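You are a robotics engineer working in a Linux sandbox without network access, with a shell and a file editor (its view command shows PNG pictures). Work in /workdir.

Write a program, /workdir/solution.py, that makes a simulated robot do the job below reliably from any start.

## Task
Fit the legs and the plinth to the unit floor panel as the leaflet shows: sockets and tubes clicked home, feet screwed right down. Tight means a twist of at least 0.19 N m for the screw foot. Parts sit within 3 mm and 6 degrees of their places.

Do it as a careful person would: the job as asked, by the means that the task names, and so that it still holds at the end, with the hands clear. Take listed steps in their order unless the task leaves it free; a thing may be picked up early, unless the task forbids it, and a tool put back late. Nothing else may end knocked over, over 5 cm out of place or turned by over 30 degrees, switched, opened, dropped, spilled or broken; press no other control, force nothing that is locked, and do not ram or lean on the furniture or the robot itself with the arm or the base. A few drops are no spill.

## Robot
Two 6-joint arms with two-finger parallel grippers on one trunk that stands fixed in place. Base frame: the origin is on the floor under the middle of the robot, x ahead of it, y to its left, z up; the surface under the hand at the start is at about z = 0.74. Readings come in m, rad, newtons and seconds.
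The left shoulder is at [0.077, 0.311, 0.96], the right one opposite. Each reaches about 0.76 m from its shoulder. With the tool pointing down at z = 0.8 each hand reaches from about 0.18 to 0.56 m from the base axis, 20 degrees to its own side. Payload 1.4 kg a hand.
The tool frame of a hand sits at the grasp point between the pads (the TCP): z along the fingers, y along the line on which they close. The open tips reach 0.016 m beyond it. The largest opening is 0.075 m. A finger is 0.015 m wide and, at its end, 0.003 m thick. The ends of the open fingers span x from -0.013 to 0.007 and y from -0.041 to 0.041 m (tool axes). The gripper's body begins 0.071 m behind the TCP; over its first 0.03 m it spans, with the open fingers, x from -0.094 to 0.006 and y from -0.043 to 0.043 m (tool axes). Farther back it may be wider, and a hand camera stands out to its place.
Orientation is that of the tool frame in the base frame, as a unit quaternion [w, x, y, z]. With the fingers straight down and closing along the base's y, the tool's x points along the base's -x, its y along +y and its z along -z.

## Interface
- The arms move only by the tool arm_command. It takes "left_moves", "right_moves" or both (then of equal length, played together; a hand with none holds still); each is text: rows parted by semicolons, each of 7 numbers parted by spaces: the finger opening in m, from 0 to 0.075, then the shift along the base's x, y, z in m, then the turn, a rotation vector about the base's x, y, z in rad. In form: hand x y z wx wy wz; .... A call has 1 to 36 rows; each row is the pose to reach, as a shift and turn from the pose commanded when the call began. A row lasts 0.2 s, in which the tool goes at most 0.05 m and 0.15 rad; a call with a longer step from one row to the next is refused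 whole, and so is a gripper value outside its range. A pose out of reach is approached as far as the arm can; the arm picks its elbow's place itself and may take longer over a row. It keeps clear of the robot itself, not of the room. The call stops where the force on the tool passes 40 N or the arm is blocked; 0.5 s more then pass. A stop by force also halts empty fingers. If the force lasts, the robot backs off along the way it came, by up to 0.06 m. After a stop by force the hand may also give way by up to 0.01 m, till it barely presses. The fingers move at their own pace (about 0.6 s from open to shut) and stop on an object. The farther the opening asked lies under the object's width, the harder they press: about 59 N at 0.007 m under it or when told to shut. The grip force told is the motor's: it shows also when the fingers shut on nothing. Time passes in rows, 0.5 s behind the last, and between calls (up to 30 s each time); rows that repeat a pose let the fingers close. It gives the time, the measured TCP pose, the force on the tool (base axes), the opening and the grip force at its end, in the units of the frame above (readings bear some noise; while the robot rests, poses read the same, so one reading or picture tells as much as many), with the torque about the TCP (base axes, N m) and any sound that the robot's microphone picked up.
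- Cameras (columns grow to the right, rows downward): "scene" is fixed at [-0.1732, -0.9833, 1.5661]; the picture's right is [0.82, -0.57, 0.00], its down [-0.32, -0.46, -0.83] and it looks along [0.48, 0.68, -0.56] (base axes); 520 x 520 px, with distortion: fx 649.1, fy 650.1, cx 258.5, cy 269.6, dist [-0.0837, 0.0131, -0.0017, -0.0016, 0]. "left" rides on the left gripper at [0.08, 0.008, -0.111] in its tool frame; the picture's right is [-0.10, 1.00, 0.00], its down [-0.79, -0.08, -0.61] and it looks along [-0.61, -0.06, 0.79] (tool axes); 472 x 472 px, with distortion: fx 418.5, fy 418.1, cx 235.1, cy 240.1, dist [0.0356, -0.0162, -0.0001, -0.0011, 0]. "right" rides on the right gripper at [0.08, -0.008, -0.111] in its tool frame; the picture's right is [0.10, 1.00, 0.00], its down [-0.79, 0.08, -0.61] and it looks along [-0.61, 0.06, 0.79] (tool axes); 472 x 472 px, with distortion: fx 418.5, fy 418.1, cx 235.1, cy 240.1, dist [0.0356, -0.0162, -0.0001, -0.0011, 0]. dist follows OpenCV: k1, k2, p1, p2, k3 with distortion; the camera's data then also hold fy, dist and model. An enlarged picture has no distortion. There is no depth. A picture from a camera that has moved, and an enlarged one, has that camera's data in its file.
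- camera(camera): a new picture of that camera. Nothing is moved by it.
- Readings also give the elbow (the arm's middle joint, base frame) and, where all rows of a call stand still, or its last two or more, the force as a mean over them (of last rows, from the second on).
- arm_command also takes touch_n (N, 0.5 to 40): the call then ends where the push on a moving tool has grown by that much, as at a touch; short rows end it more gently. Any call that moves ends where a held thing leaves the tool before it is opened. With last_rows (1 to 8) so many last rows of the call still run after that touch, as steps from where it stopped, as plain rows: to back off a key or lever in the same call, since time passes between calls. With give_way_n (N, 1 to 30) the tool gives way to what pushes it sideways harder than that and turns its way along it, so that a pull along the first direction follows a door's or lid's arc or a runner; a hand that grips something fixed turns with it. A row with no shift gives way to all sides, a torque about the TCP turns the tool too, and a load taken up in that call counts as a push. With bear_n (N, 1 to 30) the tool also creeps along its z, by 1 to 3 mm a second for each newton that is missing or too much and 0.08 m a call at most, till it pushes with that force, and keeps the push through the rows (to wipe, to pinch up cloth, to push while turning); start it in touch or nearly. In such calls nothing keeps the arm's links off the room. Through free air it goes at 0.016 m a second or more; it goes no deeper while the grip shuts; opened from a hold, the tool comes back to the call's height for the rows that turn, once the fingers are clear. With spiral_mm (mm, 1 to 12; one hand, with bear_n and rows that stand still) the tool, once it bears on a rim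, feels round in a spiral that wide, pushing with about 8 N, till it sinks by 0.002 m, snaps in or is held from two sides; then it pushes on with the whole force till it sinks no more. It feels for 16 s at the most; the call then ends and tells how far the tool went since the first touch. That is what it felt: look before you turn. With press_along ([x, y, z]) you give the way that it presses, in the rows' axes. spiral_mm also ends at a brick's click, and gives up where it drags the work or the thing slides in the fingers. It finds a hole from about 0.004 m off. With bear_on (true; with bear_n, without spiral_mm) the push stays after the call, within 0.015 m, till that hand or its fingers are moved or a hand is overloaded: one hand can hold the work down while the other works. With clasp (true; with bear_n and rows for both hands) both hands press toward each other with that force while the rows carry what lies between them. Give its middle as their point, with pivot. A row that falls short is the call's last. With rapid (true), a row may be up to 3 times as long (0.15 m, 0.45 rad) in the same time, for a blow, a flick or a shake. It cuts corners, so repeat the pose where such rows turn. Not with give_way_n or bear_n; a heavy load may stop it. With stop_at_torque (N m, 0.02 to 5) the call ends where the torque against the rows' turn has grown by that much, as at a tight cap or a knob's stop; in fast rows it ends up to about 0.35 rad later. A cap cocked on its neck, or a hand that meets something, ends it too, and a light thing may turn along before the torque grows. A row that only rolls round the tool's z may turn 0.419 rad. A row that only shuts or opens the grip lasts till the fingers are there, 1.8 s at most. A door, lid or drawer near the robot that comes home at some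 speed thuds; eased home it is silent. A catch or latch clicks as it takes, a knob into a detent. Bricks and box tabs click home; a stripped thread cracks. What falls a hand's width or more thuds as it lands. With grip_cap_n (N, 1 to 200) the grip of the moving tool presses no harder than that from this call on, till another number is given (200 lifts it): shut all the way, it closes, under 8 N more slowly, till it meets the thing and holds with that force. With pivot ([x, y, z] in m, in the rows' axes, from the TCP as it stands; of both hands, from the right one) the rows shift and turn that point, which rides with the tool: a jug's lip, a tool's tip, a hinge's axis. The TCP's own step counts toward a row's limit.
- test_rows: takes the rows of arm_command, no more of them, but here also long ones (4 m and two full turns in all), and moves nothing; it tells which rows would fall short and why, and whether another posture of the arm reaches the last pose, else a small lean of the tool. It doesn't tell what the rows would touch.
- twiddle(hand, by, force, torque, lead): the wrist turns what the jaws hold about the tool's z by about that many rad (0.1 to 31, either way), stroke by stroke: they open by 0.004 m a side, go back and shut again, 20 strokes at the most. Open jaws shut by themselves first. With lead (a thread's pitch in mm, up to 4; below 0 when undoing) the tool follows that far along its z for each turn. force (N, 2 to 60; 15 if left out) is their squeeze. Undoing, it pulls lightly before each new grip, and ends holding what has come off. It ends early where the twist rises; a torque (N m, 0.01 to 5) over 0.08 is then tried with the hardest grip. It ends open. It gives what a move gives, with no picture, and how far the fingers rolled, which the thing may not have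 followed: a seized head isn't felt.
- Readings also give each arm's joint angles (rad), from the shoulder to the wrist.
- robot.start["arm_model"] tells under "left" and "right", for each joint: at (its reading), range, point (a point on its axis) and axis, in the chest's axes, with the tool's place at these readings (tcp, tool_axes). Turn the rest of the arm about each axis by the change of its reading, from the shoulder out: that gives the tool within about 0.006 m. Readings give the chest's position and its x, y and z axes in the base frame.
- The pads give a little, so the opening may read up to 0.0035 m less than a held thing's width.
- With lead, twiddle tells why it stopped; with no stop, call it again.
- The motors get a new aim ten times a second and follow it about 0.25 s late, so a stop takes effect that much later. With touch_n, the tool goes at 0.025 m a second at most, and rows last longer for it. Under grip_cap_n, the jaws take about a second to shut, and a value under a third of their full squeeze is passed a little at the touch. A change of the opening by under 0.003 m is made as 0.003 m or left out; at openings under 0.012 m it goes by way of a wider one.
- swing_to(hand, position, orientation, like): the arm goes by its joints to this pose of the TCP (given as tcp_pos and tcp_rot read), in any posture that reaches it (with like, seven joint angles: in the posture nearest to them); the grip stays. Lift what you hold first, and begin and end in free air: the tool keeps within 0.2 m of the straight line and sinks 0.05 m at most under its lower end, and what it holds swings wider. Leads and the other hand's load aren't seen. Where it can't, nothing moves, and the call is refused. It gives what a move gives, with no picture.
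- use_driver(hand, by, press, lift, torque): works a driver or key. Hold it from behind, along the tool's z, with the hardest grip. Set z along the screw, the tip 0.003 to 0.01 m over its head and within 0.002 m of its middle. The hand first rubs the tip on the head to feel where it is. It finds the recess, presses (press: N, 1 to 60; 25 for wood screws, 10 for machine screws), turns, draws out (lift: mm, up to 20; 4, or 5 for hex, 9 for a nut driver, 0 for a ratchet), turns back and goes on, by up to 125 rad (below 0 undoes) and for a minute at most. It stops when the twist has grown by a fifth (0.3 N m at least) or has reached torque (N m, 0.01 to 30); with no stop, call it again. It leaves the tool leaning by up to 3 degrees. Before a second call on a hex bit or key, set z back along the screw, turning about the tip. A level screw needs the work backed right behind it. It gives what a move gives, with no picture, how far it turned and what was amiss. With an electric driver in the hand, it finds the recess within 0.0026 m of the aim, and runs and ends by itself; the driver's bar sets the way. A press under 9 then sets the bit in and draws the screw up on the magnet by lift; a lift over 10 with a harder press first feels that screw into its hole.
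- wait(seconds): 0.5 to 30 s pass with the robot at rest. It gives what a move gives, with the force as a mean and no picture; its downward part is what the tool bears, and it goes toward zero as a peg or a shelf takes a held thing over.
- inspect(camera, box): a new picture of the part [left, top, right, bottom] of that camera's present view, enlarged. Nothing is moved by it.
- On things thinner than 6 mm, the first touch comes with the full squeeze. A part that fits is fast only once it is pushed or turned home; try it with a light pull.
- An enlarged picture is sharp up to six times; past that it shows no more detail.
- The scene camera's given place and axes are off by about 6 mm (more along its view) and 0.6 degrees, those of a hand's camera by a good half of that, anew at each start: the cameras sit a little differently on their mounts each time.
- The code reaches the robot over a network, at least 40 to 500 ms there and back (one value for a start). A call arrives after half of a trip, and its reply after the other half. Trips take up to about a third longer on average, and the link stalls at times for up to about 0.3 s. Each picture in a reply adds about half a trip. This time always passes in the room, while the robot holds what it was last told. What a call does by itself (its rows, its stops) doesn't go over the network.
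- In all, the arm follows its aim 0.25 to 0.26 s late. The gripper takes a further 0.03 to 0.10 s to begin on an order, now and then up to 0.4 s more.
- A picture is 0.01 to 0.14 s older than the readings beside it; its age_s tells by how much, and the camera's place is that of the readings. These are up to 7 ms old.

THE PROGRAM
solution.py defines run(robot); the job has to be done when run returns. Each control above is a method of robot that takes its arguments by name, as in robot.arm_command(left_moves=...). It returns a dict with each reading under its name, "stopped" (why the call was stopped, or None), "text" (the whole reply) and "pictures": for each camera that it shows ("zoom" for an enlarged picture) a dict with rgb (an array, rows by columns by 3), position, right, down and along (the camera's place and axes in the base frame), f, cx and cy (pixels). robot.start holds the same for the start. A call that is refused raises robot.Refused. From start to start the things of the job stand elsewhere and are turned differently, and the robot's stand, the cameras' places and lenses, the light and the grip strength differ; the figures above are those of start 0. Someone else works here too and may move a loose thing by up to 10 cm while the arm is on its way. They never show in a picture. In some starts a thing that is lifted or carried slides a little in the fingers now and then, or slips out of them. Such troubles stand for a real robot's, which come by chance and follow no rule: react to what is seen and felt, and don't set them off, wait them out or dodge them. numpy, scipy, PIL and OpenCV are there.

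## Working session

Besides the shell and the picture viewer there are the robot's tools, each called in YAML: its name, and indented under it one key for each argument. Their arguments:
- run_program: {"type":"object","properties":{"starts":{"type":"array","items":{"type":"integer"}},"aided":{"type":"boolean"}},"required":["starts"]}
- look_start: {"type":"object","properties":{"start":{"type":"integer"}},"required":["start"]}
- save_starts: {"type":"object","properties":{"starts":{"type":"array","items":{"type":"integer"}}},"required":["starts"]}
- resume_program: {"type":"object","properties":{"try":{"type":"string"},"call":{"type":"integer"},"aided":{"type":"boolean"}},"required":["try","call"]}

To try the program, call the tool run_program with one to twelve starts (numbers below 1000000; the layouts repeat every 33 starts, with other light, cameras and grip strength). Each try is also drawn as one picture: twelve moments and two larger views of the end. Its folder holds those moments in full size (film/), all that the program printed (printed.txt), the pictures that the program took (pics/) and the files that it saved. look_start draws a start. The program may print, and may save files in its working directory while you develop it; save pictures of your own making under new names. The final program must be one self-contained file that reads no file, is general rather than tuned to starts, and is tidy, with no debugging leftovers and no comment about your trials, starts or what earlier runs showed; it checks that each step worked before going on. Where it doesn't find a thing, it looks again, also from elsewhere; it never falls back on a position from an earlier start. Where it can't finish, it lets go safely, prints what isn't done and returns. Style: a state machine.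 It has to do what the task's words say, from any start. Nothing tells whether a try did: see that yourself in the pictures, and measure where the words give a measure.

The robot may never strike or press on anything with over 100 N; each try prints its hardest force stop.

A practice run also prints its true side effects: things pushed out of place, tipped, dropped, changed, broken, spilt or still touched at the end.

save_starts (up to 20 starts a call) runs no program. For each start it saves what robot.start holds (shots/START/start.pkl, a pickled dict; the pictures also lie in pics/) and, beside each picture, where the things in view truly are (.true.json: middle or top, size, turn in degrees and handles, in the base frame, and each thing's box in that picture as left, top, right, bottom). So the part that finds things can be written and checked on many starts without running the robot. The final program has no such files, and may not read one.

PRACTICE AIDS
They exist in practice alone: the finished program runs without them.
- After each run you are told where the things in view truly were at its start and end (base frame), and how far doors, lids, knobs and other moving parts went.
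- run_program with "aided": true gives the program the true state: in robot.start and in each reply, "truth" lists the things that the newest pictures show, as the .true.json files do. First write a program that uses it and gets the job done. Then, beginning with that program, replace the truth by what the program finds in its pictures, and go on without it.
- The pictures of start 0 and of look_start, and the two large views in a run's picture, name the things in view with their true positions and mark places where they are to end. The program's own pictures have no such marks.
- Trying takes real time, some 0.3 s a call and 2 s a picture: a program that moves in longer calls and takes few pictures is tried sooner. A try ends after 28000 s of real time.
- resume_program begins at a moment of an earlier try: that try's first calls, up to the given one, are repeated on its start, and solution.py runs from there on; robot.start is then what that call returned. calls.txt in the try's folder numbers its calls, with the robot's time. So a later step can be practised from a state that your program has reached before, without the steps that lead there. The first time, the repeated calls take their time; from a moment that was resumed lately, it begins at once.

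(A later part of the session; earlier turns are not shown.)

```bash
cd /workdir && wc -l src/* && ls dev runs | head -80
```

```text
   21 src/00_head.py
   83 src/10_geometry.py
  190 src/20_arm.py
   85 src/30_things.py
  263 src/40_vision.py
  164 src/45_finding.py
  117 src/50_planner.py
  134 src/55_grips.py
  139 src/60_rig.py
   81 src/65_calibration.py
  190 src/70_handling.py
   69 src/75_screwing.py
  125 src/90_job.py
 1661 total
dev:
base.py
build.sh
cal0.py
cal1.py
cal2.py
cal_0.pkl
cal_17.pkl
cal_6.pkl
e1.py
e2.py
e3.py
e4.py
e5.py
e6.py
ed.py
fr1.py
harness.py
kin.py
kin0.py
layouts.py
lib.py
mont.py
reach.py
see.py
shape.py
t1.py
t2.py
t3.py
t4.py
t5.py
tr.sh
x1.py
x10.py
x2.py
x21.py
x22.py
x3.py
x4.py
x5.py
x6.py
x7.py
x8.py
x9.py

runs:
002_start1
003_start0
004_start0
005_start0
006_start0
006_start17
006_start6
007_start17
008_start6
009_start6
010_start0
010_start11
010_start12
011_start0
011_start12
012_start0
012_start11
012_start12
013_start0
014_start0
015_start0
016_start0
017_start0
018_start0
019_start0
020_start0
020_start11
020_start12
020_start15
020_start19
020_start4
020_start7
021_start0
022_start0
```

```bash
cd /workdir && cat src/00_head* src/10_geometry* src/20_arm* src/30_things*
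```

```text
"""Fits the legs and the plinth to the unit floor panel, in the order of the leaflet."""
import itertools

import cv2
import numpy as np
from scipy.optimize import least_squares
from scipy.spatial.transform import Rotation

cv2.setNumThreads(1)
DEG = np.pi / 180
UP = np.array([0.0, 0.0, 1.0])
TABLE = 0.74
CHANCE = np.random.default_rng(0)


class Setback(Exception):
    """A step did not work; where: the place at which things are no longer as they were believed to be."""

    def __init__(self, why, where=None):
        super().__init__(why)
        self.where = where
# ---------------------------------------------------------------- poses (4 x 4, singly or stacked)

def shift(x=0.0, y=0.0, z=0.0):
    pose = np.tile(np.eye(4), np.broadcast(x, y, z).shape + (1, 1))
    pose[..., 0, 3], pose[..., 1, 3], pose[..., 2, 3] = x, y, z
    return pose


def spin(axis, angle):
    i, j = {"x": (1, 2), "y": (2, 0), "z": (0, 1)}[axis]
    pose = np.tile(np.eye(4), np.shape(angle) + (1, 1))
    pose[..., i, i] = pose[..., j, j] = np.cos(angle)
    pose[..., j, i] = np.sin(angle)
    pose[..., i, j] = -np.sin(angle)
    return pose


def inverse(pose):
    return np.linalg.inv(pose)


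def place(pose, points):
    return points @ np.swapaxes(pose[..., :3, :3], -1, -2) + pose[..., None, :3, 3]


def origin(pose):
    return pose[..., :3, 3]


def axis_of(pose, axis):
    return pose[..., :3, "xyz".index(axis)]


def heading(pose):
    return np.arctan2(pose[..., 1, 0], pose[..., 0, 0])


def lean_of(pose):
    return np.arccos(np.clip(pose[..., 2, 2], -1, 1))


def moved(pose, by):
    pose = pose.copy()
    pose[..., :3, 3] += by
    return pose


def twisted(pose, twist, pivot):
    """The pose turned about the pivot by twist[3:] and shifted by twist[:3]."""
    turn = Rotation.from_rotvec(twist[3:]).as_matrix()
    change = shift(*(pivot + twist[:3] - turn @ pivot))
    change[:3, :3] = turn
    return change @ pose


def between(start, end):
    """Shift and rotation vector that lead from one pose to another."""
    turn = end[..., :3, :3] @ np.swapaxes(start[..., :3, :3], -1, -2)
    return np.concatenate([origin(end) - origin(start), Rotation.from_matrix(turn).as_rotvec()], -1)


def glide(start, end, step=0.01):
    """Poses along the straight way from start to end, without the start."""
    twist = between(start, end)
    count = int(max(norm(twist[:3]), 0.25 * norm(twist[3:])) / step) + 1
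    return np.array([twisted(start, twist * k / count, origin(start)) for k in range(1, count + 1)])


def norm(vectors):
    return np.linalg.norm(vectors, axis=-1)


def wrapped(angle):
    return (angle + np.pi) % (2 * np.pi) - np.pi


def grid(*values):
    return [v.ravel() for v in np.meshgrid(*values, indexing="ij")]


def pointing(yaw, tilt):
    """Tool axes with the fingers down, tilted away from the hand camera, then turned by yaw."""
    return spin("z", yaw) @ spin("y", np.pi - np.asarray(tilt))
# ---------------------------------------------------------------- the arms

UPPER_ARM = 0.264
FOREARM = np.array([0.245, 0.06])
WRIST = 0.074
HAND = shift(0.1663, 0, -0.044) @ spin("y", np.pi / 2)
LOWEST = np.array([-2.0, -1.0, -1.5, -1.536, -1.536, -2.059])
HIGHEST = np.array([2.0, 2.0, 1.45, 1.536, 1.536, 2.059])
STIFFNESS = np.array([80.0, 80.0, 80.0, 10.0, 10.0, 10.0])
OPEN = 0.075


class Arm:
    """Kinematics of one arm, and the gap between its readings, its commands and where it truly is.

    The links lie off the readings by an offset, by sag under their weight and by play in the gears.
    The readings trail the commands by up to a dead band; lag says how much of it (-1 to 1) is taken up, and more
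    than that is a push on something. push is the force and torque that the tool is to put on what it touches.
    """

    GEAR_PLAY = np.array([0.14, 0.09, 0.03, 0.0, 0.07, 0.02]) * DEG
    LOAD_FRICTION = np.array([0, 0.11, 0.06, 0, 0, 0])

    def __init__(self, name, start):
        self.name = name
        self.side = 1 if name == "left" else -1
        self.base = np.array([0.06, 0.3 * self.side, 0.96])
        self.offset = np.zeros(6)
        self.flex = np.array([0.05, 0.05, 0.05, 1.0, 0.7, 0.7]) * DEG
        self.friction = np.array([0.38, 0.75, 0.85, 0.9, 0.72, 0.78]) * DEG
        self.lag = np.zeros(6)
        self.opening = OPEN
        self.load, self.held_width = None, 0.0
        self.push = None
        self.note(start)
        self.given_mount = inverse(self.forward(self.read)) @ camera_pose(start["pictures"][name])
        self.mount = self.given_mount

    def note(self, reply):
        q = reply[self.name + "_joint angles"]
        self.read = np.array([-self.side * q[0], q[1], q[3] - np.pi / 2, q[4],
                              self.side * (q[5] - np.pi / 2), -self.side * q[6]])
        self.force = np.array(reply[self.name + "_force"])
        self.torque = np.array(reply[self.name + "_ft_torque"])
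        self.width = reply[self.name + "_gripper_width"]

    def links(self, joints):
        """The frames behind each joint, and the tool's."""
        q = np.moveaxis(joints, -1, 0)
        steps = [shift(*self.base) @ spin("z", q[0]), shift(0.02) @ spin("y", q[1]),
                 shift(z=UPPER_ARM) @ spin("y", q[2]), shift(FOREARM[0], 0, FOREARM[1]) @ spin("y", q[3]),
                 shift(WRIST) @ spin("z", q[4]), spin("x", q[5]), HAND]
        return list(itertools.accumulate(steps, np.matmul))

    def forward(self, joints):
        return self.links(joints)[-1]

    def solve(self, tool):
        """Joint angles for tool poses, and how far (rad) they keep from all limits; below 0: out of reach."""
        wrist = tool @ inverse(HAND)
        x, y, z = np.moveaxis(origin(wrist) - self.base, -1, 0)
        swing = np.arctan2(y, x)
        m = spin("z", -swing) @ wrist
        pitch = np.arctan2(-m[..., 2, 0], m[..., 0, 0])
        pitch = np.where(pitch < -2, pitch + 2 * np.pi, pitch)
        out, rise = np.hypot(x, y) - 0.02 - WRIST * np.cos(pitch), z + WRIST * np.sin(pitch)
        span, fore = np.hypot(out, rise), norm(FOREARM)
        at_shoulder = np.arccos(np.clip((UPPER_ARM ** 2 + span ** 2 - fore ** 2) / (2 * UPPER_ARM * span), -1, 1))
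        at_wrist = np.arccos(np.clip((fore ** 2 + span ** 2 - UPPER_ARM ** 2) / (2 * fore * span), -1, 1))
        shoulder = np.pi / 2 - np.arctan2(rise, out) - at_shoulder
        slope = np.arctan2(FOREARM[1], FOREARM[0]) - np.arctan2(rise, out) + at_wrist
        joints = np.stack([swing, shoulder, slope - shoulder, pitch - slope, np.arcsin(np.clip(m[..., 1, 0], -1, 1)),
                           np.arctan2(-m[..., 1, 2], m[..., 1, 1])], -1)
        read = joints - self.offset
        room = np.minimum(read - LOWEST, HIGHEST - read).min(-1)
        room = np.minimum(room, 1.4 - np.abs(joints[..., 4]))
        return joints, np.minimum(room, 8 * (UPPER_ARM + fore - span))

    def gravity(self, joints):
        links = self.links(joints)
        weights = [(origin(links[2]), 1.15), (origin(links[3]), 0.75), (origin(links[4]), 0.55),
                   (origin(links[5]) + 0.06 * axis_of(links[5], "x"), 0.7)]
        moments = [sum(np.sum(axis_of(links[j], axis) * np.cross(at - origin(links[j]), -9.81 * mass * UP), -1)
                       for at, mass in weights[min(max(j - 1, 0), 3):]) for j, axis in enumerate("zyyyzx")]
        return np.stack(moments, -1)

    def moments(self, joints, push):
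        """The joint torques that make the tool push with a force and a torque."""
        links = self.links(joints)
        return np.stack([np.sum(axis_of(link, axis) * (np.cross(origin(links[-1]) - origin(link), push[:3]) + push[3:]), -1)
                         for link, axis in zip(links, "zyyyzx")], -1)

    def bias(self, joints):
        return self.offset + self.flex * self.gravity(joints)

    def band(self, joints):
        return self.friction * (1 + self.LOAD_FRICTION * np.abs(self.gravity(joints)))

    def slack(self, lag):
        return -self.GEAR_PLAY * np.clip(lag, -1, 1)

    def true(self, read, lag):
        strain = self.flex * STIFFNESS * self.band(read) * (lag - np.clip(lag, -1.3, 1.3))
        return read + self.bias(read + self.offset) + self.slack(lag) - strain

    @property
    def joints(self):
        return self.true(self.read, self.lag)

    @property
    def tool(self):
        return self.forward(self.joints)

    @property
    def aim(self):
        """The command that stands."""
        return self.read + self.lag * self.band(self.read)

    @property
    def span(self):
        """How far the fingers will be apart."""
        return self.width if self.load else self.opening

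    def aims(self, path):
        """Commands that take the links along a path of true joint angles, and the lag at each."""
        joints = np.vstack([self.joints, path])
        wanted = joints - self.bias(joints)
        lags = [np.clip(self.lag, -1.3, 1.3)]
        for step in np.diff(wanted, axis=0):
            lags.append(np.clip(lags[-1] + step / (0.08 * DEG), np.minimum(lags[-1], -1), np.maximum(lags[-1], 1)))
        lags = np.array(lags)
        aims = wanted - self.slack(lags) + lags * self.band(wanted)
        if self.push is not None:
            aims += (1 / STIFFNESS + self.flex) * self.moments(joints, self.push)
        aims[0] = self.aim
        return aims, lags

    def observe(self, reply, aim, lag):
        """Takes the readings after a command, and learns the dead bands from joints that turned round."""
        before, lag_before = self.read, self.lag
        self.note(reply)
        if aim is None:
            self.lag = np.zeros(6)
            return
        went, seen = self.read - before, (aim - self.read) / self.band(self.read)
        if self.push is not None:
            self.lag = seen
            return
        dragged = (np.abs(went) > 0.3 * DEG) & (np.abs(lag) > 0.95)
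        turned = dragged & (np.abs(went) > DEG) & (lag * lag_before < -0.7)
        far = min(1.0, 0.3 + np.abs(went).max() / (15 * DEG))
        self.friction = self.friction * (1 + (0.2 - 0.12 * far) * turned * np.clip((np.abs(seen) - 1) / 2, -0.3, 0.3))
        self.lag = np.clip(seen + far * dragged * (np.sign(lag) - seen), -1.3, 1.3)


def drive(robot, paths, hold=2, **options):
    """Sends arms along paths of true joint angles (of equal length) and returns the last reply."""
    plans = {arm: np.hstack(arm.aims(np.atleast_2d(path))) for arm, path in paths.items()}
    needs = []
    for arm, plan in plans.items():
        tools = arm.forward(plan[:, :6])
        steps = between(tools[:-1], tools[1:])
        needs += [norm(steps[:, :3]) / 0.045, norm(steps[:, 3:]) / 0.135]
    counts = np.max(needs, 0).astype(int) + 1
    ticks = np.concatenate([[0]] + [k + np.arange(1, n + 1) / n for k, n in enumerate(counts)] + [[len(counts)] * hold])
    plans = {arm: np.array([np.interp(ticks, np.arange(len(plan)), column) for column in plan.T]).T
             for arm, plan in plans.items()}
    for first in range(0, len(ticks) - 1, 36):
        last = min(first + 36, len(ticks) - 1)
        moves = {}
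        for arm, plan in plans.items():
            tools = arm.forward(plan[first:last + 1, :6])
            moves[arm.name + "_moves"] = as_rows(arm.opening, between(tools[0], tools[1:]))
        reply = robot.arm_command(**moves, **options)
        unknown = reply["stopped"] or "out of reach" in reply["text"] or "bear_n" in options
        for arm, plan in plans.items():
            arm.observe(reply, None if unknown else plan[last, :6], plan[last, 6:])
        if reply["stopped"]:
            break
    return reply


def as_rows(opening, twists):
    return "; ".join(" ".join(f"{value:.5f}" for value in (opening, *twist)) for twist in twists)


def camera_pose(picture):
    pose = shift(*picture["position"])
    pose[:3, :3] = Rotation.from_matrix(np.c_[picture["right"], picture["down"], picture["along"]]).as_matrix()
    return pose
# ---------------------------------------------------------------- the things, as sets of convex pieces

class Piece:
    """A box in the frame of its thing, given in mm."""

    def __init__(self, xs, ys, zs):
        bounds = np.array([xs, ys, zs]) / 1000
        self.centre, self.half = bounds.mean(1), np.abs(bounds[:, 1] - bounds[:, 0]) / 2
        self.corners = self.skin = self.centre + self.half * list(itertools.product((-1, 1), repeat=3))

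    def beyond(self, offset):
        return offset - self.half

    def distance(self, points):
        beyond = self.beyond(np.abs(points - self.centre))
        return norm(np.maximum(beyond, 0)) + np.minimum(beyond.max(-1), 0)


class Drum(Piece):
    """An upright cylinder; foot and crown say how far in and how far along its two rims are cut back."""

    def __init__(self, radius, low, high, x=0, y=0, foot=(0.6, 0.6), crown=(0.6, 0.6)):
        super().__init__((x - radius, x + radius), (y - radius, y + radius), (low, high))
        around = np.c_[np.cos(np.arange(40) * np.pi / 20), np.sin(np.arange(40) * np.pi / 20)]
        rings = [(radius - foot[0], low), (radius, low + foot[1]), (radius, high - crown[1]), (radius - crown[0], high)]
        self.corners = np.vstack([np.c_[r * around + (x, y), np.full(40, z)] for r, z in rings]) / 1000
        self.skin = self.corners[40:120:5]

    def beyond(self, offset):
        return np.stack([norm(offset[..., :2]) - self.half[0], offset[..., 2] - self.half[2]], -1)


class Kind:
    """A sort of thing. looks: the parts of it whose outlines show in pictures; rests: the tilts at which it lies still."""

    def __init__(self, name, tone, pieces, rests=(0,), looks=None):
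        self.name, self.tone, self.pieces, self.rests, self.looks = name, tone, pieces, rests, looks or [self]
        self.corners = np.vstack([piece.corners for piece in pieces])
        self.middle = (self.corners.min(0) + self.corners.max(0)) / 2
        self.radius = norm(self.corners - self.middle).max()
        self.skin = np.vstack([piece.skin for piece in pieces])

    def resting(self, x, y, floor, yaw=0.0, tilt=0.0):
        """The pose on a floor, with the middle over x, y."""
        pose = spin("z", yaw) @ spin("y", tilt) @ shift(*-self.middle)
        return moved(pose, (x, y, floor - place(pose, self.corners)[:, 2].min()))


class Thing:
    def __init__(self, kind, pose):
        self.kind, self.pose = kind, pose
        self.seat, self.home, self.turned = None, False, 0.0

    @property
    def middle(self):
        return place(self.pose, self.kind.middle[None])[0]


# Panel: origin in the middle of its top, y to the plinth side. Socket: origin under the flange. Tube: origin at the
# closed end. Foot: origin at the end of the thread. Clip: origin under the ring, y to the eye. Plinth: origin in the
# middle of its face's lower edge, pins toward -y.
HOLES = np.array([(-0.105, 0.048, 0), (0.105, 0.048, 0), (-0.105, -0.075, 0), (0.105, -0.075, 0)])
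HOLE_RADIUS = 0.0075
PANEL = Kind("panel", "wood", [Piece((-150, 150), (-115, 115), (-18, 0))])
SOCKET = Kind("socket", "black", [Drum(7, -12, 0), Drum(28, 0, 3.2, foot=(0, 0), crown=(0, 0)),
                                  Drum(21.1, 3, 24, crown=(1, 1))], (0, 30, 109, 180))
TUBE = Kind("tube", "black", [Drum(16, 0, 100)], (0, 90))
FOOT = Kind("foot", "black", [Drum(11.9, 0, 16, foot=(1.8, 1.8)), Drum(16, 16, 27),
                              Drum(27.2, 26.5, 40, foot=(0.2, 0.2), crown=(7, 1.6))], (0, 59, 90, 180))
CLIP = Kind("clip", "grey", [Drum(20.8, 0, 16, foot=(0.2, 0.2), crown=(0.2, 0.2)), Piece((-5, 5), (19, 31), (0, 16)),
                             Drum(7.75, 0, 16, y=37, foot=(0.2, 0.2), crown=(0.2, 0.2))])
BRACKETS = Kind("brackets", "pale", [piece for x in (-105, 105) for piece in (
    Piece((x - 11, x + 11), (-1.5, 0), (38, 64)), Piece((x - 4.8, x + 4.8), (-14.3, 0), (41.5, 51)),
    Drum(3, 26.3, 42, x, -9.5, foot=(1.2, 1.5)))])
PLINTH = Kind("plinth", "navy", [Piece((-150, 150), (0, 16), (0, 120))] + BRACKETS.pieces,
              looks=[Kind("face", "navy", [Piece((-150, 150), (0, 0.01), (0, 120))]), BRACKETS])
# How high over the panel each part sits when it is home, and how far it has then gone in.
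SEATS = {SOCKET: (0.0, 0.012), TUBE: (0.0048, 0.0192), CLIP: (0.024, 0.0808), FOOT: (0.0888, 0.016)}
PLINTH_SEAT = shift(y=0.0945)
PLATFORM = Kind("platform", None, [Piece((-110, 165), (-425, 425), (700, 835)), Drum(35, 830, 1600, x=-70),
                                   Drum(55, 830, 1000, 60, -300), Drum(55, 830, 1000, 60, 300)])
UNSEEN = Kind("unseen things", None, [Piece((150, 1100), (-800, 800), (700, 885)), Piece((640, 1100), (-800, 800), (700, 1100))])
UNSEEN_WALL = Kind("unseen wall", None, [Piece((-400, 1100), (590, 800), (700, 1600))])
ROOM = Kind("walls and leaflet", None, [Piece((-900, 700), (745, 900), (0, 900)), Piece((520, 700), (-900, 900), (0, 900)),
                                        Piece((295, 520), (-230, 230), (0, 80)), Piece((335, 520), (-230, 230), (0, 330))])
```

```bash
cd /workdir && cat src/40_vision* src/45_finding*
```

```text
# ---------------------------------------------------------------- pictures

FINGER = np.array([(0.005, 0.0, 0.0165), (-0.011, 0.0, 0.0165), (0.005, 0.004, 0.0165), (-0.011, 0.004, 0.0165),
                   (0.008, 0.0, -0.071), (-0.066, 0.0, -0.071), (0.008, 0.028, -0.071), (-0.066, 0.028, -0.071)])
PALM = Piece((-94, 10), (-70, 70), (-101, -62)).corners


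class View:
    """An undistorted picture with its camera's true pose; for a hand camera also what the hand hides."""

    def __init__(self, picture, arm=None, cast=0.3):
        self.rgb = cv2.GaussianBlur(np.ascontiguousarray(picture["rgb"][..., :3]), (0, 0), 0.7)
        self.focal, self.centre = picture["f"], np.array([picture["cx"], picture["cy"]])
        self.size = np.array(self.rgb.shape[1::-1])
        self.white = np.percentile(self.rgb[::4, ::4, :2].mean(-1), 90)
        self.pose, self.arm, self.cast = camera_pose(picture), arm, cast
        if arm:
            self.read = arm.solve(self.pose @ inverse(arm.given_mount))[0]
            self.lag, self.width = arm.lag.copy(), arm.width
            self.aim()

    def aim(self):
        self.tool = self.arm.forward(self.arm.true(self.read, self.lag))
        self.pose = self.tool @ self.arm.mount

    def project(self, points):
        seen = (points - origin(self.pose)) @ self.pose[:3, :3]
        return self.centre + self.focal * seen[..., :2] / np.maximum(seen[..., 2:], 0.01)

    def ground(self, pixels, height):
        rays = np.c_[(pixels - self.centre) / self.focal, np.ones(len(pixels))] @ self.pose[:3, :3].T
        return origin(self.pose) + rays * (height - self.pose[2, 3]) / np.minimum(rays[:, 2:], -0.01)

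    def sample(self, pixels, image=None, outside=0):
        image, pixels = self.rgb if image is None else image, pixels.astype(np.float32)
        return cv2.remap(image, pixels[..., 0], pixels[..., 1], cv2.INTER_LINEAR, borderValue=outside)

    def tones(self, rgb):
        """Brightness (the table has about 1) and warmth (the table has about 0, wood 0.45) of colours."""
        rgb = rgb.astype(np.float32)
        return (rgb[..., 0] + rgb[..., 1]) / (2 * self.white), np.log((rgb[..., 0] + 3) / (rgb[..., 2] + 3)) - self.cast

    def evidence(self, rgb, tone):
        """From 1 for colours of that tone to -1 for others."""
        light, warmth = self.tones(rgb)
        if tone == "navy":
            return np.clip(6 * (-0.55 - warmth), -1, 1)
        if tone == "black":
            return np.clip(np.minimum(8 * (0.47 - light), 10 * np.minimum(0.2 - warmth, warmth + 0.6)), -1, 1)
        table = np.median(np.append(warmth[(light > 0.6) & (np.abs(warmth) < 0.2)], 0))
        return np.clip(np.minimum(20 * np.minimum(table - 0.07 - warmth, warmth + 0.55), 10 * (light - 0.3)), -1, 1)

    def paint(self, mask, corners):
        hull = cv2.convexHull(np.clip(self.project(corners), -2e4, 2e4).astype(np.float32))
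        cv2.fillConvexPoly(mask, np.round(hull * 16).astype(np.int32), 255, shift=4)

    def silhouette(self, things):
        mask = np.zeros(self.rgb.shape[:2], np.uint8)
        for thing in things:
            if (thing.middle - origin(self.pose)) @ axis_of(self.pose, "z") > 0.03:
                for piece in thing.kind.pieces:
                    self.paint(mask, place(thing.pose, piece.corners))
        return mask

    def hidden(self, things=(), margin=4):
        """Where the hand, or one of the things, covers the picture."""
        mask = self.silhouette(things)
        if self.arm:
            finger = FINGER + (0, self.width / 2, 0)
            for corners in (finger, finger * (1, -1, 1), PALM):
                self.paint(mask, place(self.tool, corners))
        return cv2.dilate(mask, np.ones((2 * margin + 1,) * 2, np.uint8))

    def would_show(self, pose, points, things):
        """Which points a picture like this one would show from another camera pose, with the things in the way."""
        pixels = self.project(place(self.pose @ inverse(pose), points))
        free = self.sample(pixels[None], self.hidden(margin=12), 255)[0] == 0
        free &= np.all((pixels > 15) & (pixels < self.size - 15), 1)
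        lines = points[free, None] + np.linspace(0.05, 0.6, 24)[:, None] * (origin(pose) - points[free, None])
        for thing in things:
            local = place(inverse(thing.pose), lines.reshape(-1, 3)).reshape(lines.shape)
            clear = np.min([piece.distance(local) for piece in thing.kind.pieces], 0).min(1) > 0.008
            free[free], lines = clear, lines[clear]
        return free

    def outline(self, kind, pose, spacing=4):
        """Points (thing's frame) on the silhouette, their outward normals in the picture, and the edges' tones."""
        if kind.tone == "wood":
            return self.board_outline(kind, pose)
        if len(kind.looks) > 1:
            return [np.concatenate(column) for column in zip(*[self.outline(part, pose) for part in kind.looks])]
        points, normals = [], []
        for piece in kind.pieces:
            pixels = self.project(place(pose, piece.corners))
            ring = cv2.convexHull(pixels.astype(np.float32), clockwise=False, returnPoints=False)[:, 0]
            ring = np.append(ring, ring[0])
            sides = np.diff(pixels[ring], axis=0)
            run = np.append(0, np.cumsum(norm(sides)))
            marks = np.arange(spacing / 2, run[-1], max(spacing, run[-1] / 160))
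            points.append(np.array([np.interp(marks, run, column) for column in piece.corners[ring].T]).T)
            sides = sides[np.searchsorted(run, marks) - 1]
            normals.append(sides[:, ::-1] * (1, -1) / norm(sides)[:, None])
        points, normals = np.vstack(points), np.vstack(normals)
        beside = self.project(place(pose, points)) + 2.5 * normals
        free = self.sample(beside[None], self.silhouette([Thing(kind, pose)]), 255)[0] == 0
        return points[free], normals[free], np.full(free.sum(), kind.tone)

    def board_outline(self, kind, pose):
        """The top edges of a wooden board, and the rims of the panel's holes."""
        half, eye = kind.pieces[0].half, place(inverse(pose), origin(self.pose)[None])[0]
        points, along, outward, tones = [], [], [], []
        for axis, sign in itertools.product((0, 1), (1, -1)):
            out, run = sign * np.eye(3)[axis], np.eye(3)[1 - axis]
            beyond = eye @ out - half[axis]
            banded = kind is PANEL and out[1] > 0
            if banded or not 0 < beyond < 0.03:
                points += list(out * half + np.linspace(-0.96, 0.96, 40)[:, None] * run * half)
                along, outward = along + [run] * 40, outward + [out] * 40
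                tones += ["crease" if banded or beyond > 0 else "wood"] * 40
        for hole, angle in itertools.product(HOLES if kind is PANEL else (), np.arange(20) * np.pi / 10):
            spoke = np.array([np.cos(angle), np.sin(angle), 0])
            points.append(hole + HOLE_RADIUS * spoke)
            along, outward, tones = along + [np.cross(UP, spoke)], outward + [-spoke], tones + ["hole"]
        points = np.array(points)
        pixels, ahead, outside = (self.project(place(pose, points + 1e-4 * np.array(step))) for step in (0, along, outward))
        normals = (ahead - pixels)[:, ::-1] * (1, -1)
        normals *= (np.sign(np.sum((outside - pixels) * normals, 1)) / (norm(normals) + 1e-12))[:, None]
        return points, normals, np.array(tones)

    def edges(self, pixels, normals, tones, reach, hidden):
        """How far along each normal an edge of that tone lies, and whether there is one within reach."""
        pitch = max(0.5, reach / 20)
        steps = pitch * np.arange(-int(reach / pitch) - 7, int(reach / pitch) + 8)
        lines = pixels[:, None] + steps[:, None] * normals[:, None]
        light, warmth = self.tones(self.sample(lines))
        covered = self.sample(lines, hidden, 255) > 0
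        tint = light * (1 - np.exp(-warmth))
        light_in, warm_in, light_out, warm_out = light[:, :-12], warmth[:, :-12], light[:, 12:], warmth[:, 12:]
        dark_in, navy_out = (light_in < 0.5) & (warm_in < 0.15), (warm_out < warm_in - 0.25) & (warm_out < -0.55)
        styles = [(["black"], -light / 0.04, dark_in & (light_out > 1.3 * light_in)),
                  (["black"], tint / 0.06, dark_in & (warm_in > -0.5) & navy_out),
                  (["wood"], tint / 0.04, (warm_in > 0.25) & (warm_out < warm_in - 0.15) & (light_out > 0.4)),
                  (["crease", "hole"] if reach <= 8 else ["crease"], light / 0.05, warm_in > 0.25),
                  (["grey"], -tint / 0.015, (warm_in < -0.07) & (warm_in > -0.55) & (warm_out > warm_in + 0.07)),
                  (["grey", "pale"], light / 0.05, (warm_in > -0.55) & (warm_in < 0) & navy_out),
                  (["navy"], -light / 0.02, (warm_in < -0.55) & (warm_out > warm_in + 0.2))]
        score = np.zeros(light_in.shape)
        for names, signal, likely in styles:
            score = np.maximum(score, (signal[:, 4:-8] - signal[:, 8:-4]) * likely * np.isin(tones, names)[:, None])
        score[covered[:, :-12] | covered[:, 12:] | covered[:, 6:-6]] = 0
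        steps, rows = steps[6:-6], np.arange(len(pixels))
        best = np.argmax(score * np.exp(-0.5 * (steps / reach) ** 2), 1).clip(1, len(steps) - 2)
        before, peak, after = score[rows, best - 1], score[rows, best], score[rows, best + 1]
        fine = np.clip(0.5 * (before - after) / np.minimum(before - 2 * peak + after, -1e-9), -1, 1)
        offsets = steps[best] + pitch * fine
        return offsets, (peak > 1) & (np.abs(offsets) < reach), ~covered[:, len(steps) // 2 + 6]


class Fit:
    """The pose at which a thing's outline lies on the edges in some views.

    spread: how far the start pose may be off, as shifts along and turns about the base's axes at the pivot.
    """

    def __init__(self, views, kind, start, spread, reaches=(12, 6, 3, 2), others=(), pivot=None):
        pivot = Thing(kind, start).middle if pivot is None else pivot
        spread, twist = np.array(spread, float), np.zeros(6)
        masks = [view.hidden(others) for view in views]
        self.pose, self.matched, self.share, self.information = start, 0, 0.0, np.zeros((6, 6))
        for reach in reaches:
            slopes, misses, shown = [np.zeros((0, 6))], [np.zeros(0)], 0
            for view, mask in zip(views, masks):
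                points, normals, tones = view.outline(kind, self.pose)
                if len(points):
                    points = place(self.pose, points)
                    offsets, found, visible = view.edges(view.project(points), normals, tones, reach, mask)
                    slopes.append(self.slopes(view, points, normals, pivot + twist[:3])[found])
                    misses.append(offsets[found])
                    shown += visible.sum()
            slopes, misses, step = np.vstack(slopes) * spread, np.concatenate(misses), np.zeros(6)
            scale = 0.3 + reach / 6
            for _ in range(4):
                weights = 0.25 / (scale ** 2 + (misses - slopes @ step) ** 2)
                normal = slopes.T @ (slopes * weights[:, None])
                step = np.linalg.solve(normal + np.eye(6), slopes.T @ (weights * misses) - twist / (spread + 1e-12))
            self.pose = twisted(self.pose, step * spread, pivot + twist[:3])
            twist += step * spread
            self.matched = int(np.sum(np.abs(misses - slopes @ step) < 1.2))
            self.share, self.shown = self.matched / max(shown, 20), shown
            self.information = normal / (np.outer(spread, spread) + 1e-24)
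            self.doubt = np.sqrt(np.diag(np.linalg.inv(normal + np.eye(6)))) * spread

    @staticmethod
    def slopes(view, points, normals, pivot):
        """How far the points move along their normals in the picture, for each part of a twist."""
        seen = (points - origin(view.pose)) @ view.pose[:3, :3]
        push = np.c_[normals, -np.sum(normals * seen[:, :2], 1) / seen[:, 2]] * view.focal / seen[:, 2:]
        push = push @ view.pose[:3, :3].T
        return np.c_[push, np.cross(points - pivot, push)]


class Map:
    """A raster at some height over the table, onto which views are laid as if all they show lay at that height."""

    def __init__(self, cell, height, middle=(0.53, 0.0), half=(0.38, 0.8)):
        self.cell, self.height = cell, height
        self.xs, self.ys = (middle[k] + cell * np.arange(-round(half[k] / cell), round(half[k] / cell) + 1) for k in (0, 1))
        self.points = np.stack(np.meshgrid(self.xs, self.ys, height, indexing="ij"), -1)[:, :, 0]

    def lay(self, view, things=()):
        """The colours, and what is in sight."""
        pixels = view.project(self.points)
        return view.sample(pixels), view.sample(pixels, view.hidden(things), 255) == 0

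    def shadow(self, view, things):
        """What the things cover, seen from the view."""
        mask, eye = np.zeros(self.points.shape[:2], np.uint8), origin(view.pose)
        for thing in things:
            for piece in thing.kind.pieces:
                rays = place(thing.pose, piece.corners) - eye
                cells = (eye + rays * (self.height - eye[2]) / np.minimum(rays[:, 2:], -0.01) - self.points[0, 0]) / self.cell
                hull = cv2.convexHull(np.ascontiguousarray(cells[:, 1::-1], np.float32))
                cv2.fillConvexPoly(mask, np.round(hull * 16).astype(np.int32), 1, shift=4)
        return mask

    def match(self, evidence, half, turns):
        """Score and pose of the rectangle that has most evidence inside and least around it."""
        count = int((norm(half) + 0.02) / self.cell)
        x, y = np.meshgrid(*[self.cell * np.arange(-count, count + 1)] * 2, indexing="ij")
        best = (-np.inf, None)
        for turn in turns:
            beyond = np.maximum(np.abs(x * np.cos(turn) + y * np.sin(turn)) - half[0],
                                np.abs(y * np.cos(turn) - x * np.sin(turn)) - half[1])
            inside, rim = beyond < 0, (beyond > 0) & (beyond < 0.015)
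            stencil = (0.7 * inside / inside.sum() - 0.3 * rim / rim.sum()).astype(np.float32)
            scores = cv2.filter2D(evidence.astype(np.float32), -1, stencil, borderType=cv2.BORDER_CONSTANT)
            i, j = np.unravel_index(np.argmax(scores), scores.shape)
            if scores[i, j] > best[0]:
                best = (scores[i, j], shift(self.xs[i], self.ys[j]) @ spin("z", turn))
        return best

    def wood(self, views, things=()):
        """From 1 where the views show wood to -1 where they show bare table."""
        total, count = 0.0, 0.01
        for view in views:
            rgb, seen = self.lay(view, things)
            light, warmth = view.tones(rgb)
            telling = seen & (light > 0.35) & (warmth > -0.12)
            total, count = total + telling * np.clip((warmth - 0.22) * 8, -1, 1), count + telling
        return total / count


def colour_cast(views):
    """How warm the bare table looks to the camera of these views."""
    table, tones = Map(0.008, TABLE, (0.5, 0), (0.16, 0.5)), []
    for view in views:
        rgb, seen = table.lay(view)
        light, warmth = view.tones(rgb)
        tones.append(warmth[seen & (light > 0.55)] + view.cast)
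    tones = np.concatenate(tones)
    levels = np.arange(-0.3, 0.9, 0.01)
    near = [np.mean(np.abs(tones[:, None] - levels - above) < within, 0) for above, within in ((0, 0.04), (0.47, 0.12))]
    return float(levels[np.argmax(near[0] * (near[1] + 0.02))])
# ---------------------------------------------------------------- finding the loose things

SEARCHES = {"navy": (0.007, (0.06,), [PLINTH]), "black": (0.0025, (0.018, 0.07), [SOCKET, TUBE, FOOT]),
            "grey": (0.002, (0.011,), [CLIP])}
CLIP_HOLE = Kind("hole", None, [Drum(15, 14, 16)])


def find_boards(views, area, panel):
    """The wooden holders beside the panel, as boxes."""
    table = Map(0.004, TABLE + 0.02, *area)
    beside = PANEL.pieces[0].distance(place(inverse(panel), table.points)) > 0.008
    wood = cv2.morphologyEx((beside & (table.wood(views) > 0.2)).astype(np.uint8), cv2.MORPH_OPEN, np.ones((3, 3)))
    boards = []
    for contour in cv2.findContours(wood, cv2.RETR_EXTERNAL, cv2.CHAIN_APPROX_SIMPLE)[0]:
        (column, row), (wide, long), angle = cv2.minAreaRect(contour)
        x, y = 500 * table.cell * (np.array([long, wide]) + 1)
        if x * y > 400 and max(x, y) < 120:
            kind = Kind("holder", "wood", [Piece((-x, x), (-y, y), (-22, 0 if min(x, y) > 55 else 10))])
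            pose = shift(table.xs[0] + row * table.cell, table.ys[0] + column * table.cell, TABLE + 0.022)
            boards.append(Thing(kind, pose @ spin("z", -angle * DEG)))
    return boards


def in_front(things, view, point):
    """The things, other than boards, that may hide the point in the view or be taken for what stands there."""
    eye = origin(view.pose)
    return [thing for thing in things if thing.kind.tone in ("black", "grey") or thing.kind is PLATFORM
            or thing.kind is PLINTH and norm(thing.middle - eye) < norm(point - eye) + 0.05]


def spots_of(tone, views, area, things):
    """Points at which most views show that tone, the clearest first."""
    cell, heights, _ = SEARCHES[tone]
    spots = []
    for height in heights:
        table, total, count = Map(1.6 * cell, TABLE + height, *area), 0.0, 1.0
        for view in views:
            rgb, seen = table.lay(view, in_front(things, view, origin(view.pose)))
            weight = seen * np.minimum(0.45 / norm(table.points - origin(view.pose)), 1.3) ** 3
            total, count = total + weight * view.evidence(rgb, tone), count + weight
        votes = (total / count).astype(np.float32)
        votes = cv2.GaussianBlur(np.maximum(votes, 0), (0, 0), 3.5 if tone == "grey" else 2)
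        peaks = (votes == cv2.dilate(votes, np.ones((11, 11)))) & (votes > (0.08 if tone == "grey" else 0.3))
        spots += list(zip(votes[peaks], table.points[peaks]))
    return [point for _, point in sorted(spots, key=lambda spot: -spot[0])]


def best_views(views, points, things, count=5):
    """The nearest views that show most of the points, from different sides."""
    solid, middle = [thing for thing in things if thing.kind is PLINTH], points.mean(0)
    shares = [view.would_show(view.pose, points, solid).mean() for view in views]
    chosen, rays = [], []
    for share, view in sorted(zip(shares, views), key=lambda pair: norm(middle - origin(pair[1].pose)) - 0.5 * pair[0]):
        ray = (middle - origin(view.pose)) / norm(middle - origin(view.pose))
        if len(chosen) < count and share > 0.4 and all(ray @ other < np.cos(8 * DEG) for other in rays):
            chosen, rays = chosen + [view], rays + [ray]
    return chosen


def floors_at(point, things):
    """The heights of what a thing near the point may lie on: the table, or the top of a board."""
    floors, inside = [], False
    for board in (thing for thing in things if thing.kind.tone == "wood"):
        beyond = np.max(np.abs(place(inverse(board.pose), point[None])[0, :2]) - board.kind.pieces[0].half[:2])
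        floors, inside = floors + [board.pose[2, 3]] * int(beyond < 0.01), inside or beyond < -0.02
    return floors + [TABLE] * (not inside)


def guesses(kind, point, floors):
    """The ways in which a thing of that kind may lie at the point, each as a list of its turns."""
    for floor, tilt in itertools.product(floors, kind.rests):
        turns = {PLINTH: range(-140, -39, 5), CLIP: range(0, 360, 15)}.get(kind, [0])
        if tilt % 180:
            turns = range(0, 180, 12) if kind is TUBE else range(0, 360, 20)
        yield [Thing(kind, kind.resting(*point[:2], floor, turn * DEG, tilt * DEG)) for turn in turns]
        if floor > TABLE and not tilt and kind in (SOCKET, FOOT):
            yield [Thing(kind, kind.resting(*point[:2], floor - 2 * kind.pieces[0].half[2]))]


def freedom(thing, far=0.01):
    """How far a thing that lies still may be off its pose, for a Fit."""
    turns = thing.kind.tone != "black" or 0.2 < lean_of(thing.pose) < np.pi - 0.2
    return [far, far, 0.002, 0.015, 0.015, 0.12 * turns]


def agreement(thing, views, things):
    """The share of a thing's outline that lies on edges in the views, each of which may be a little off."""
    fits = [Fit([view], thing.kind, thing.pose, [0.004, 0.004, 0.002] + [0.01] * 3, (14, 8, 4, 3),
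                in_front(things, view, thing.middle)) for view in views]
    return sum(fit.matched for fit in fits) / max(sum(fit.shown for fit in fits), 80)


def identify(tone, point, views, things):
    """The thing of that tone at the point, and how well it agrees with the views."""
    cell, _, kinds = SEARCHES[tone]
    views = best_views(views, point + cell * np.array(list(itertools.product((-6, 6), (-14, 0, 14), (0,)))), things)
    patch, layers = Map(cell, point[2], point, (48 * cell,) * 2), []
    for view in views:
        rgb, seen = patch.lay(view, in_front(things, view, point))
        layers.append(np.pad(seen * view.evidence(rgb, tone), 14).astype(np.float32))
    leeway = np.ones((2 * round(0.005 / cell) + 1,) * 2)

    def matched(guess):
        scores = 0.0
        for view, layer in zip(views, layers):
            stencil = patch.shadow(view, [guess]).astype(np.float32)
            if guess.kind is CLIP:
                stencil *= 1 - patch.shadow(view, [Thing(CLIP_HOLE, guess.pose)])
            slant = (view.pose[2, 3] - point[2]) / norm(origin(view.pose) - point)
            own = slant * cv2.matchTemplate(layer, stencil, cv2.TM_CCORR)
            scores = scores + 0.2 * own + 0.8 * cv2.dilate(own, leeway)
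        by = (np.array(np.unravel_index(np.argmax(scores), scores.shape)) - 14) * cell
        return scores.max(), Thing(guess.kind, moved(guess.pose, (*by, 0)))

    ranked = []
    for kind in kinds * (len(views) > 1):
        for turns in guesses(kind, point, floors_at(point, things)):
            ranked += sorted(map(matched, turns), key=lambda entry: -entry[0])[:1 + (len(kinds) == 1)]
    ranked.sort(key=lambda entry: -entry[0])
    best = (0.0, None)
    for score, thing in ranked[:5]:
        if score > max(0.85 * ranked[0][0], 30):
            near = [other for other in things if other.kind.tone == "black" and norm(other.middle - point) < 0.2]
            reaches = (40, 30, 20, 14, 10, 6) if thing.kind is PLINTH else (10, 6)
            thing.pose = Fit(views, thing.kind, thing.pose, freedom(thing, 4 * cell), reaches, near).pose
            best = max(best, (agreement(thing, views, things) * score / ranked[0][0], thing), key=lambda b: b[0])
    return best


def overlaps(thing, things):
    points = place(thing.pose, np.array([piece.centre for piece in thing.kind.pieces]))
    return any(piece.distance(place(inverse(other.pose), points)).min() < 0.006
               for other in things if other.kind.tone in ("black", "grey", "navy") for piece in other.kind.pieces)


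def find_things(views, area, known, wanted):
    """The things in an area (middle and half size) beside the known ones; wanted: at most so many of each kind."""
    found = []
    for tone, (_, _, kinds) in SEARCHES.items():
        def lacking(kind):
            return wanted.get(kind, 0) > sum(thing.kind is kind for thing in found)

        for least in (0.75, 0.6, 0.3 if tone == "navy" else 0.42):
            for point in spots_of(tone, views, area, known + found)[:24] if any(map(lacking, kinds)) else ():
                if any(map(lacking, kinds)) and not overlaps(Thing(CLIP_HOLE, shift(*point - 0.015 * UP)), known + found):
                    quality, thing = identify(tone, point, views, known + found)
                    if quality > least and lacking(thing.kind) and not overlaps(thing, known + found):
                        found.append(thing)
    return found


def open_end_vote(tube, views, things):
    """Above 0 where the views show the tube's open end, which is dark inside, where its pose has it."""
    vote, inside = 0.0, 0.004 * np.column_stack(grid(range(-2, 3), range(-2, 3), [0]))
    for view, (sign, length) in itertools.product(views, ((1, 0.1), (-1, 0.0))):
        end = origin(tube.pose @ shift(z=length))
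        ray = origin(view.pose) - end
        facing = sign * ray @ axis_of(tube.pose, "z") / norm(ray)
        if facing > 0.3 and view.would_show(view.pose, end[None], things)[0]:
            fit = Fit([view], TUBE, tube.pose, [0.004, 0.004, 0.002, 0.02, 0.02, 0.02], (14, 8, 4, 2))
            light = view.tones(view.sample(view.project(place(fit.pose @ shift(z=length), inside))[None]))[0]
            darkness = np.clip((0.13 - np.percentile(light, 30)) / 0.04, -0.5, 1)
            vote += sign * darkness * facing / norm(ray) * (fit.share > 0.5)
    return vote
```

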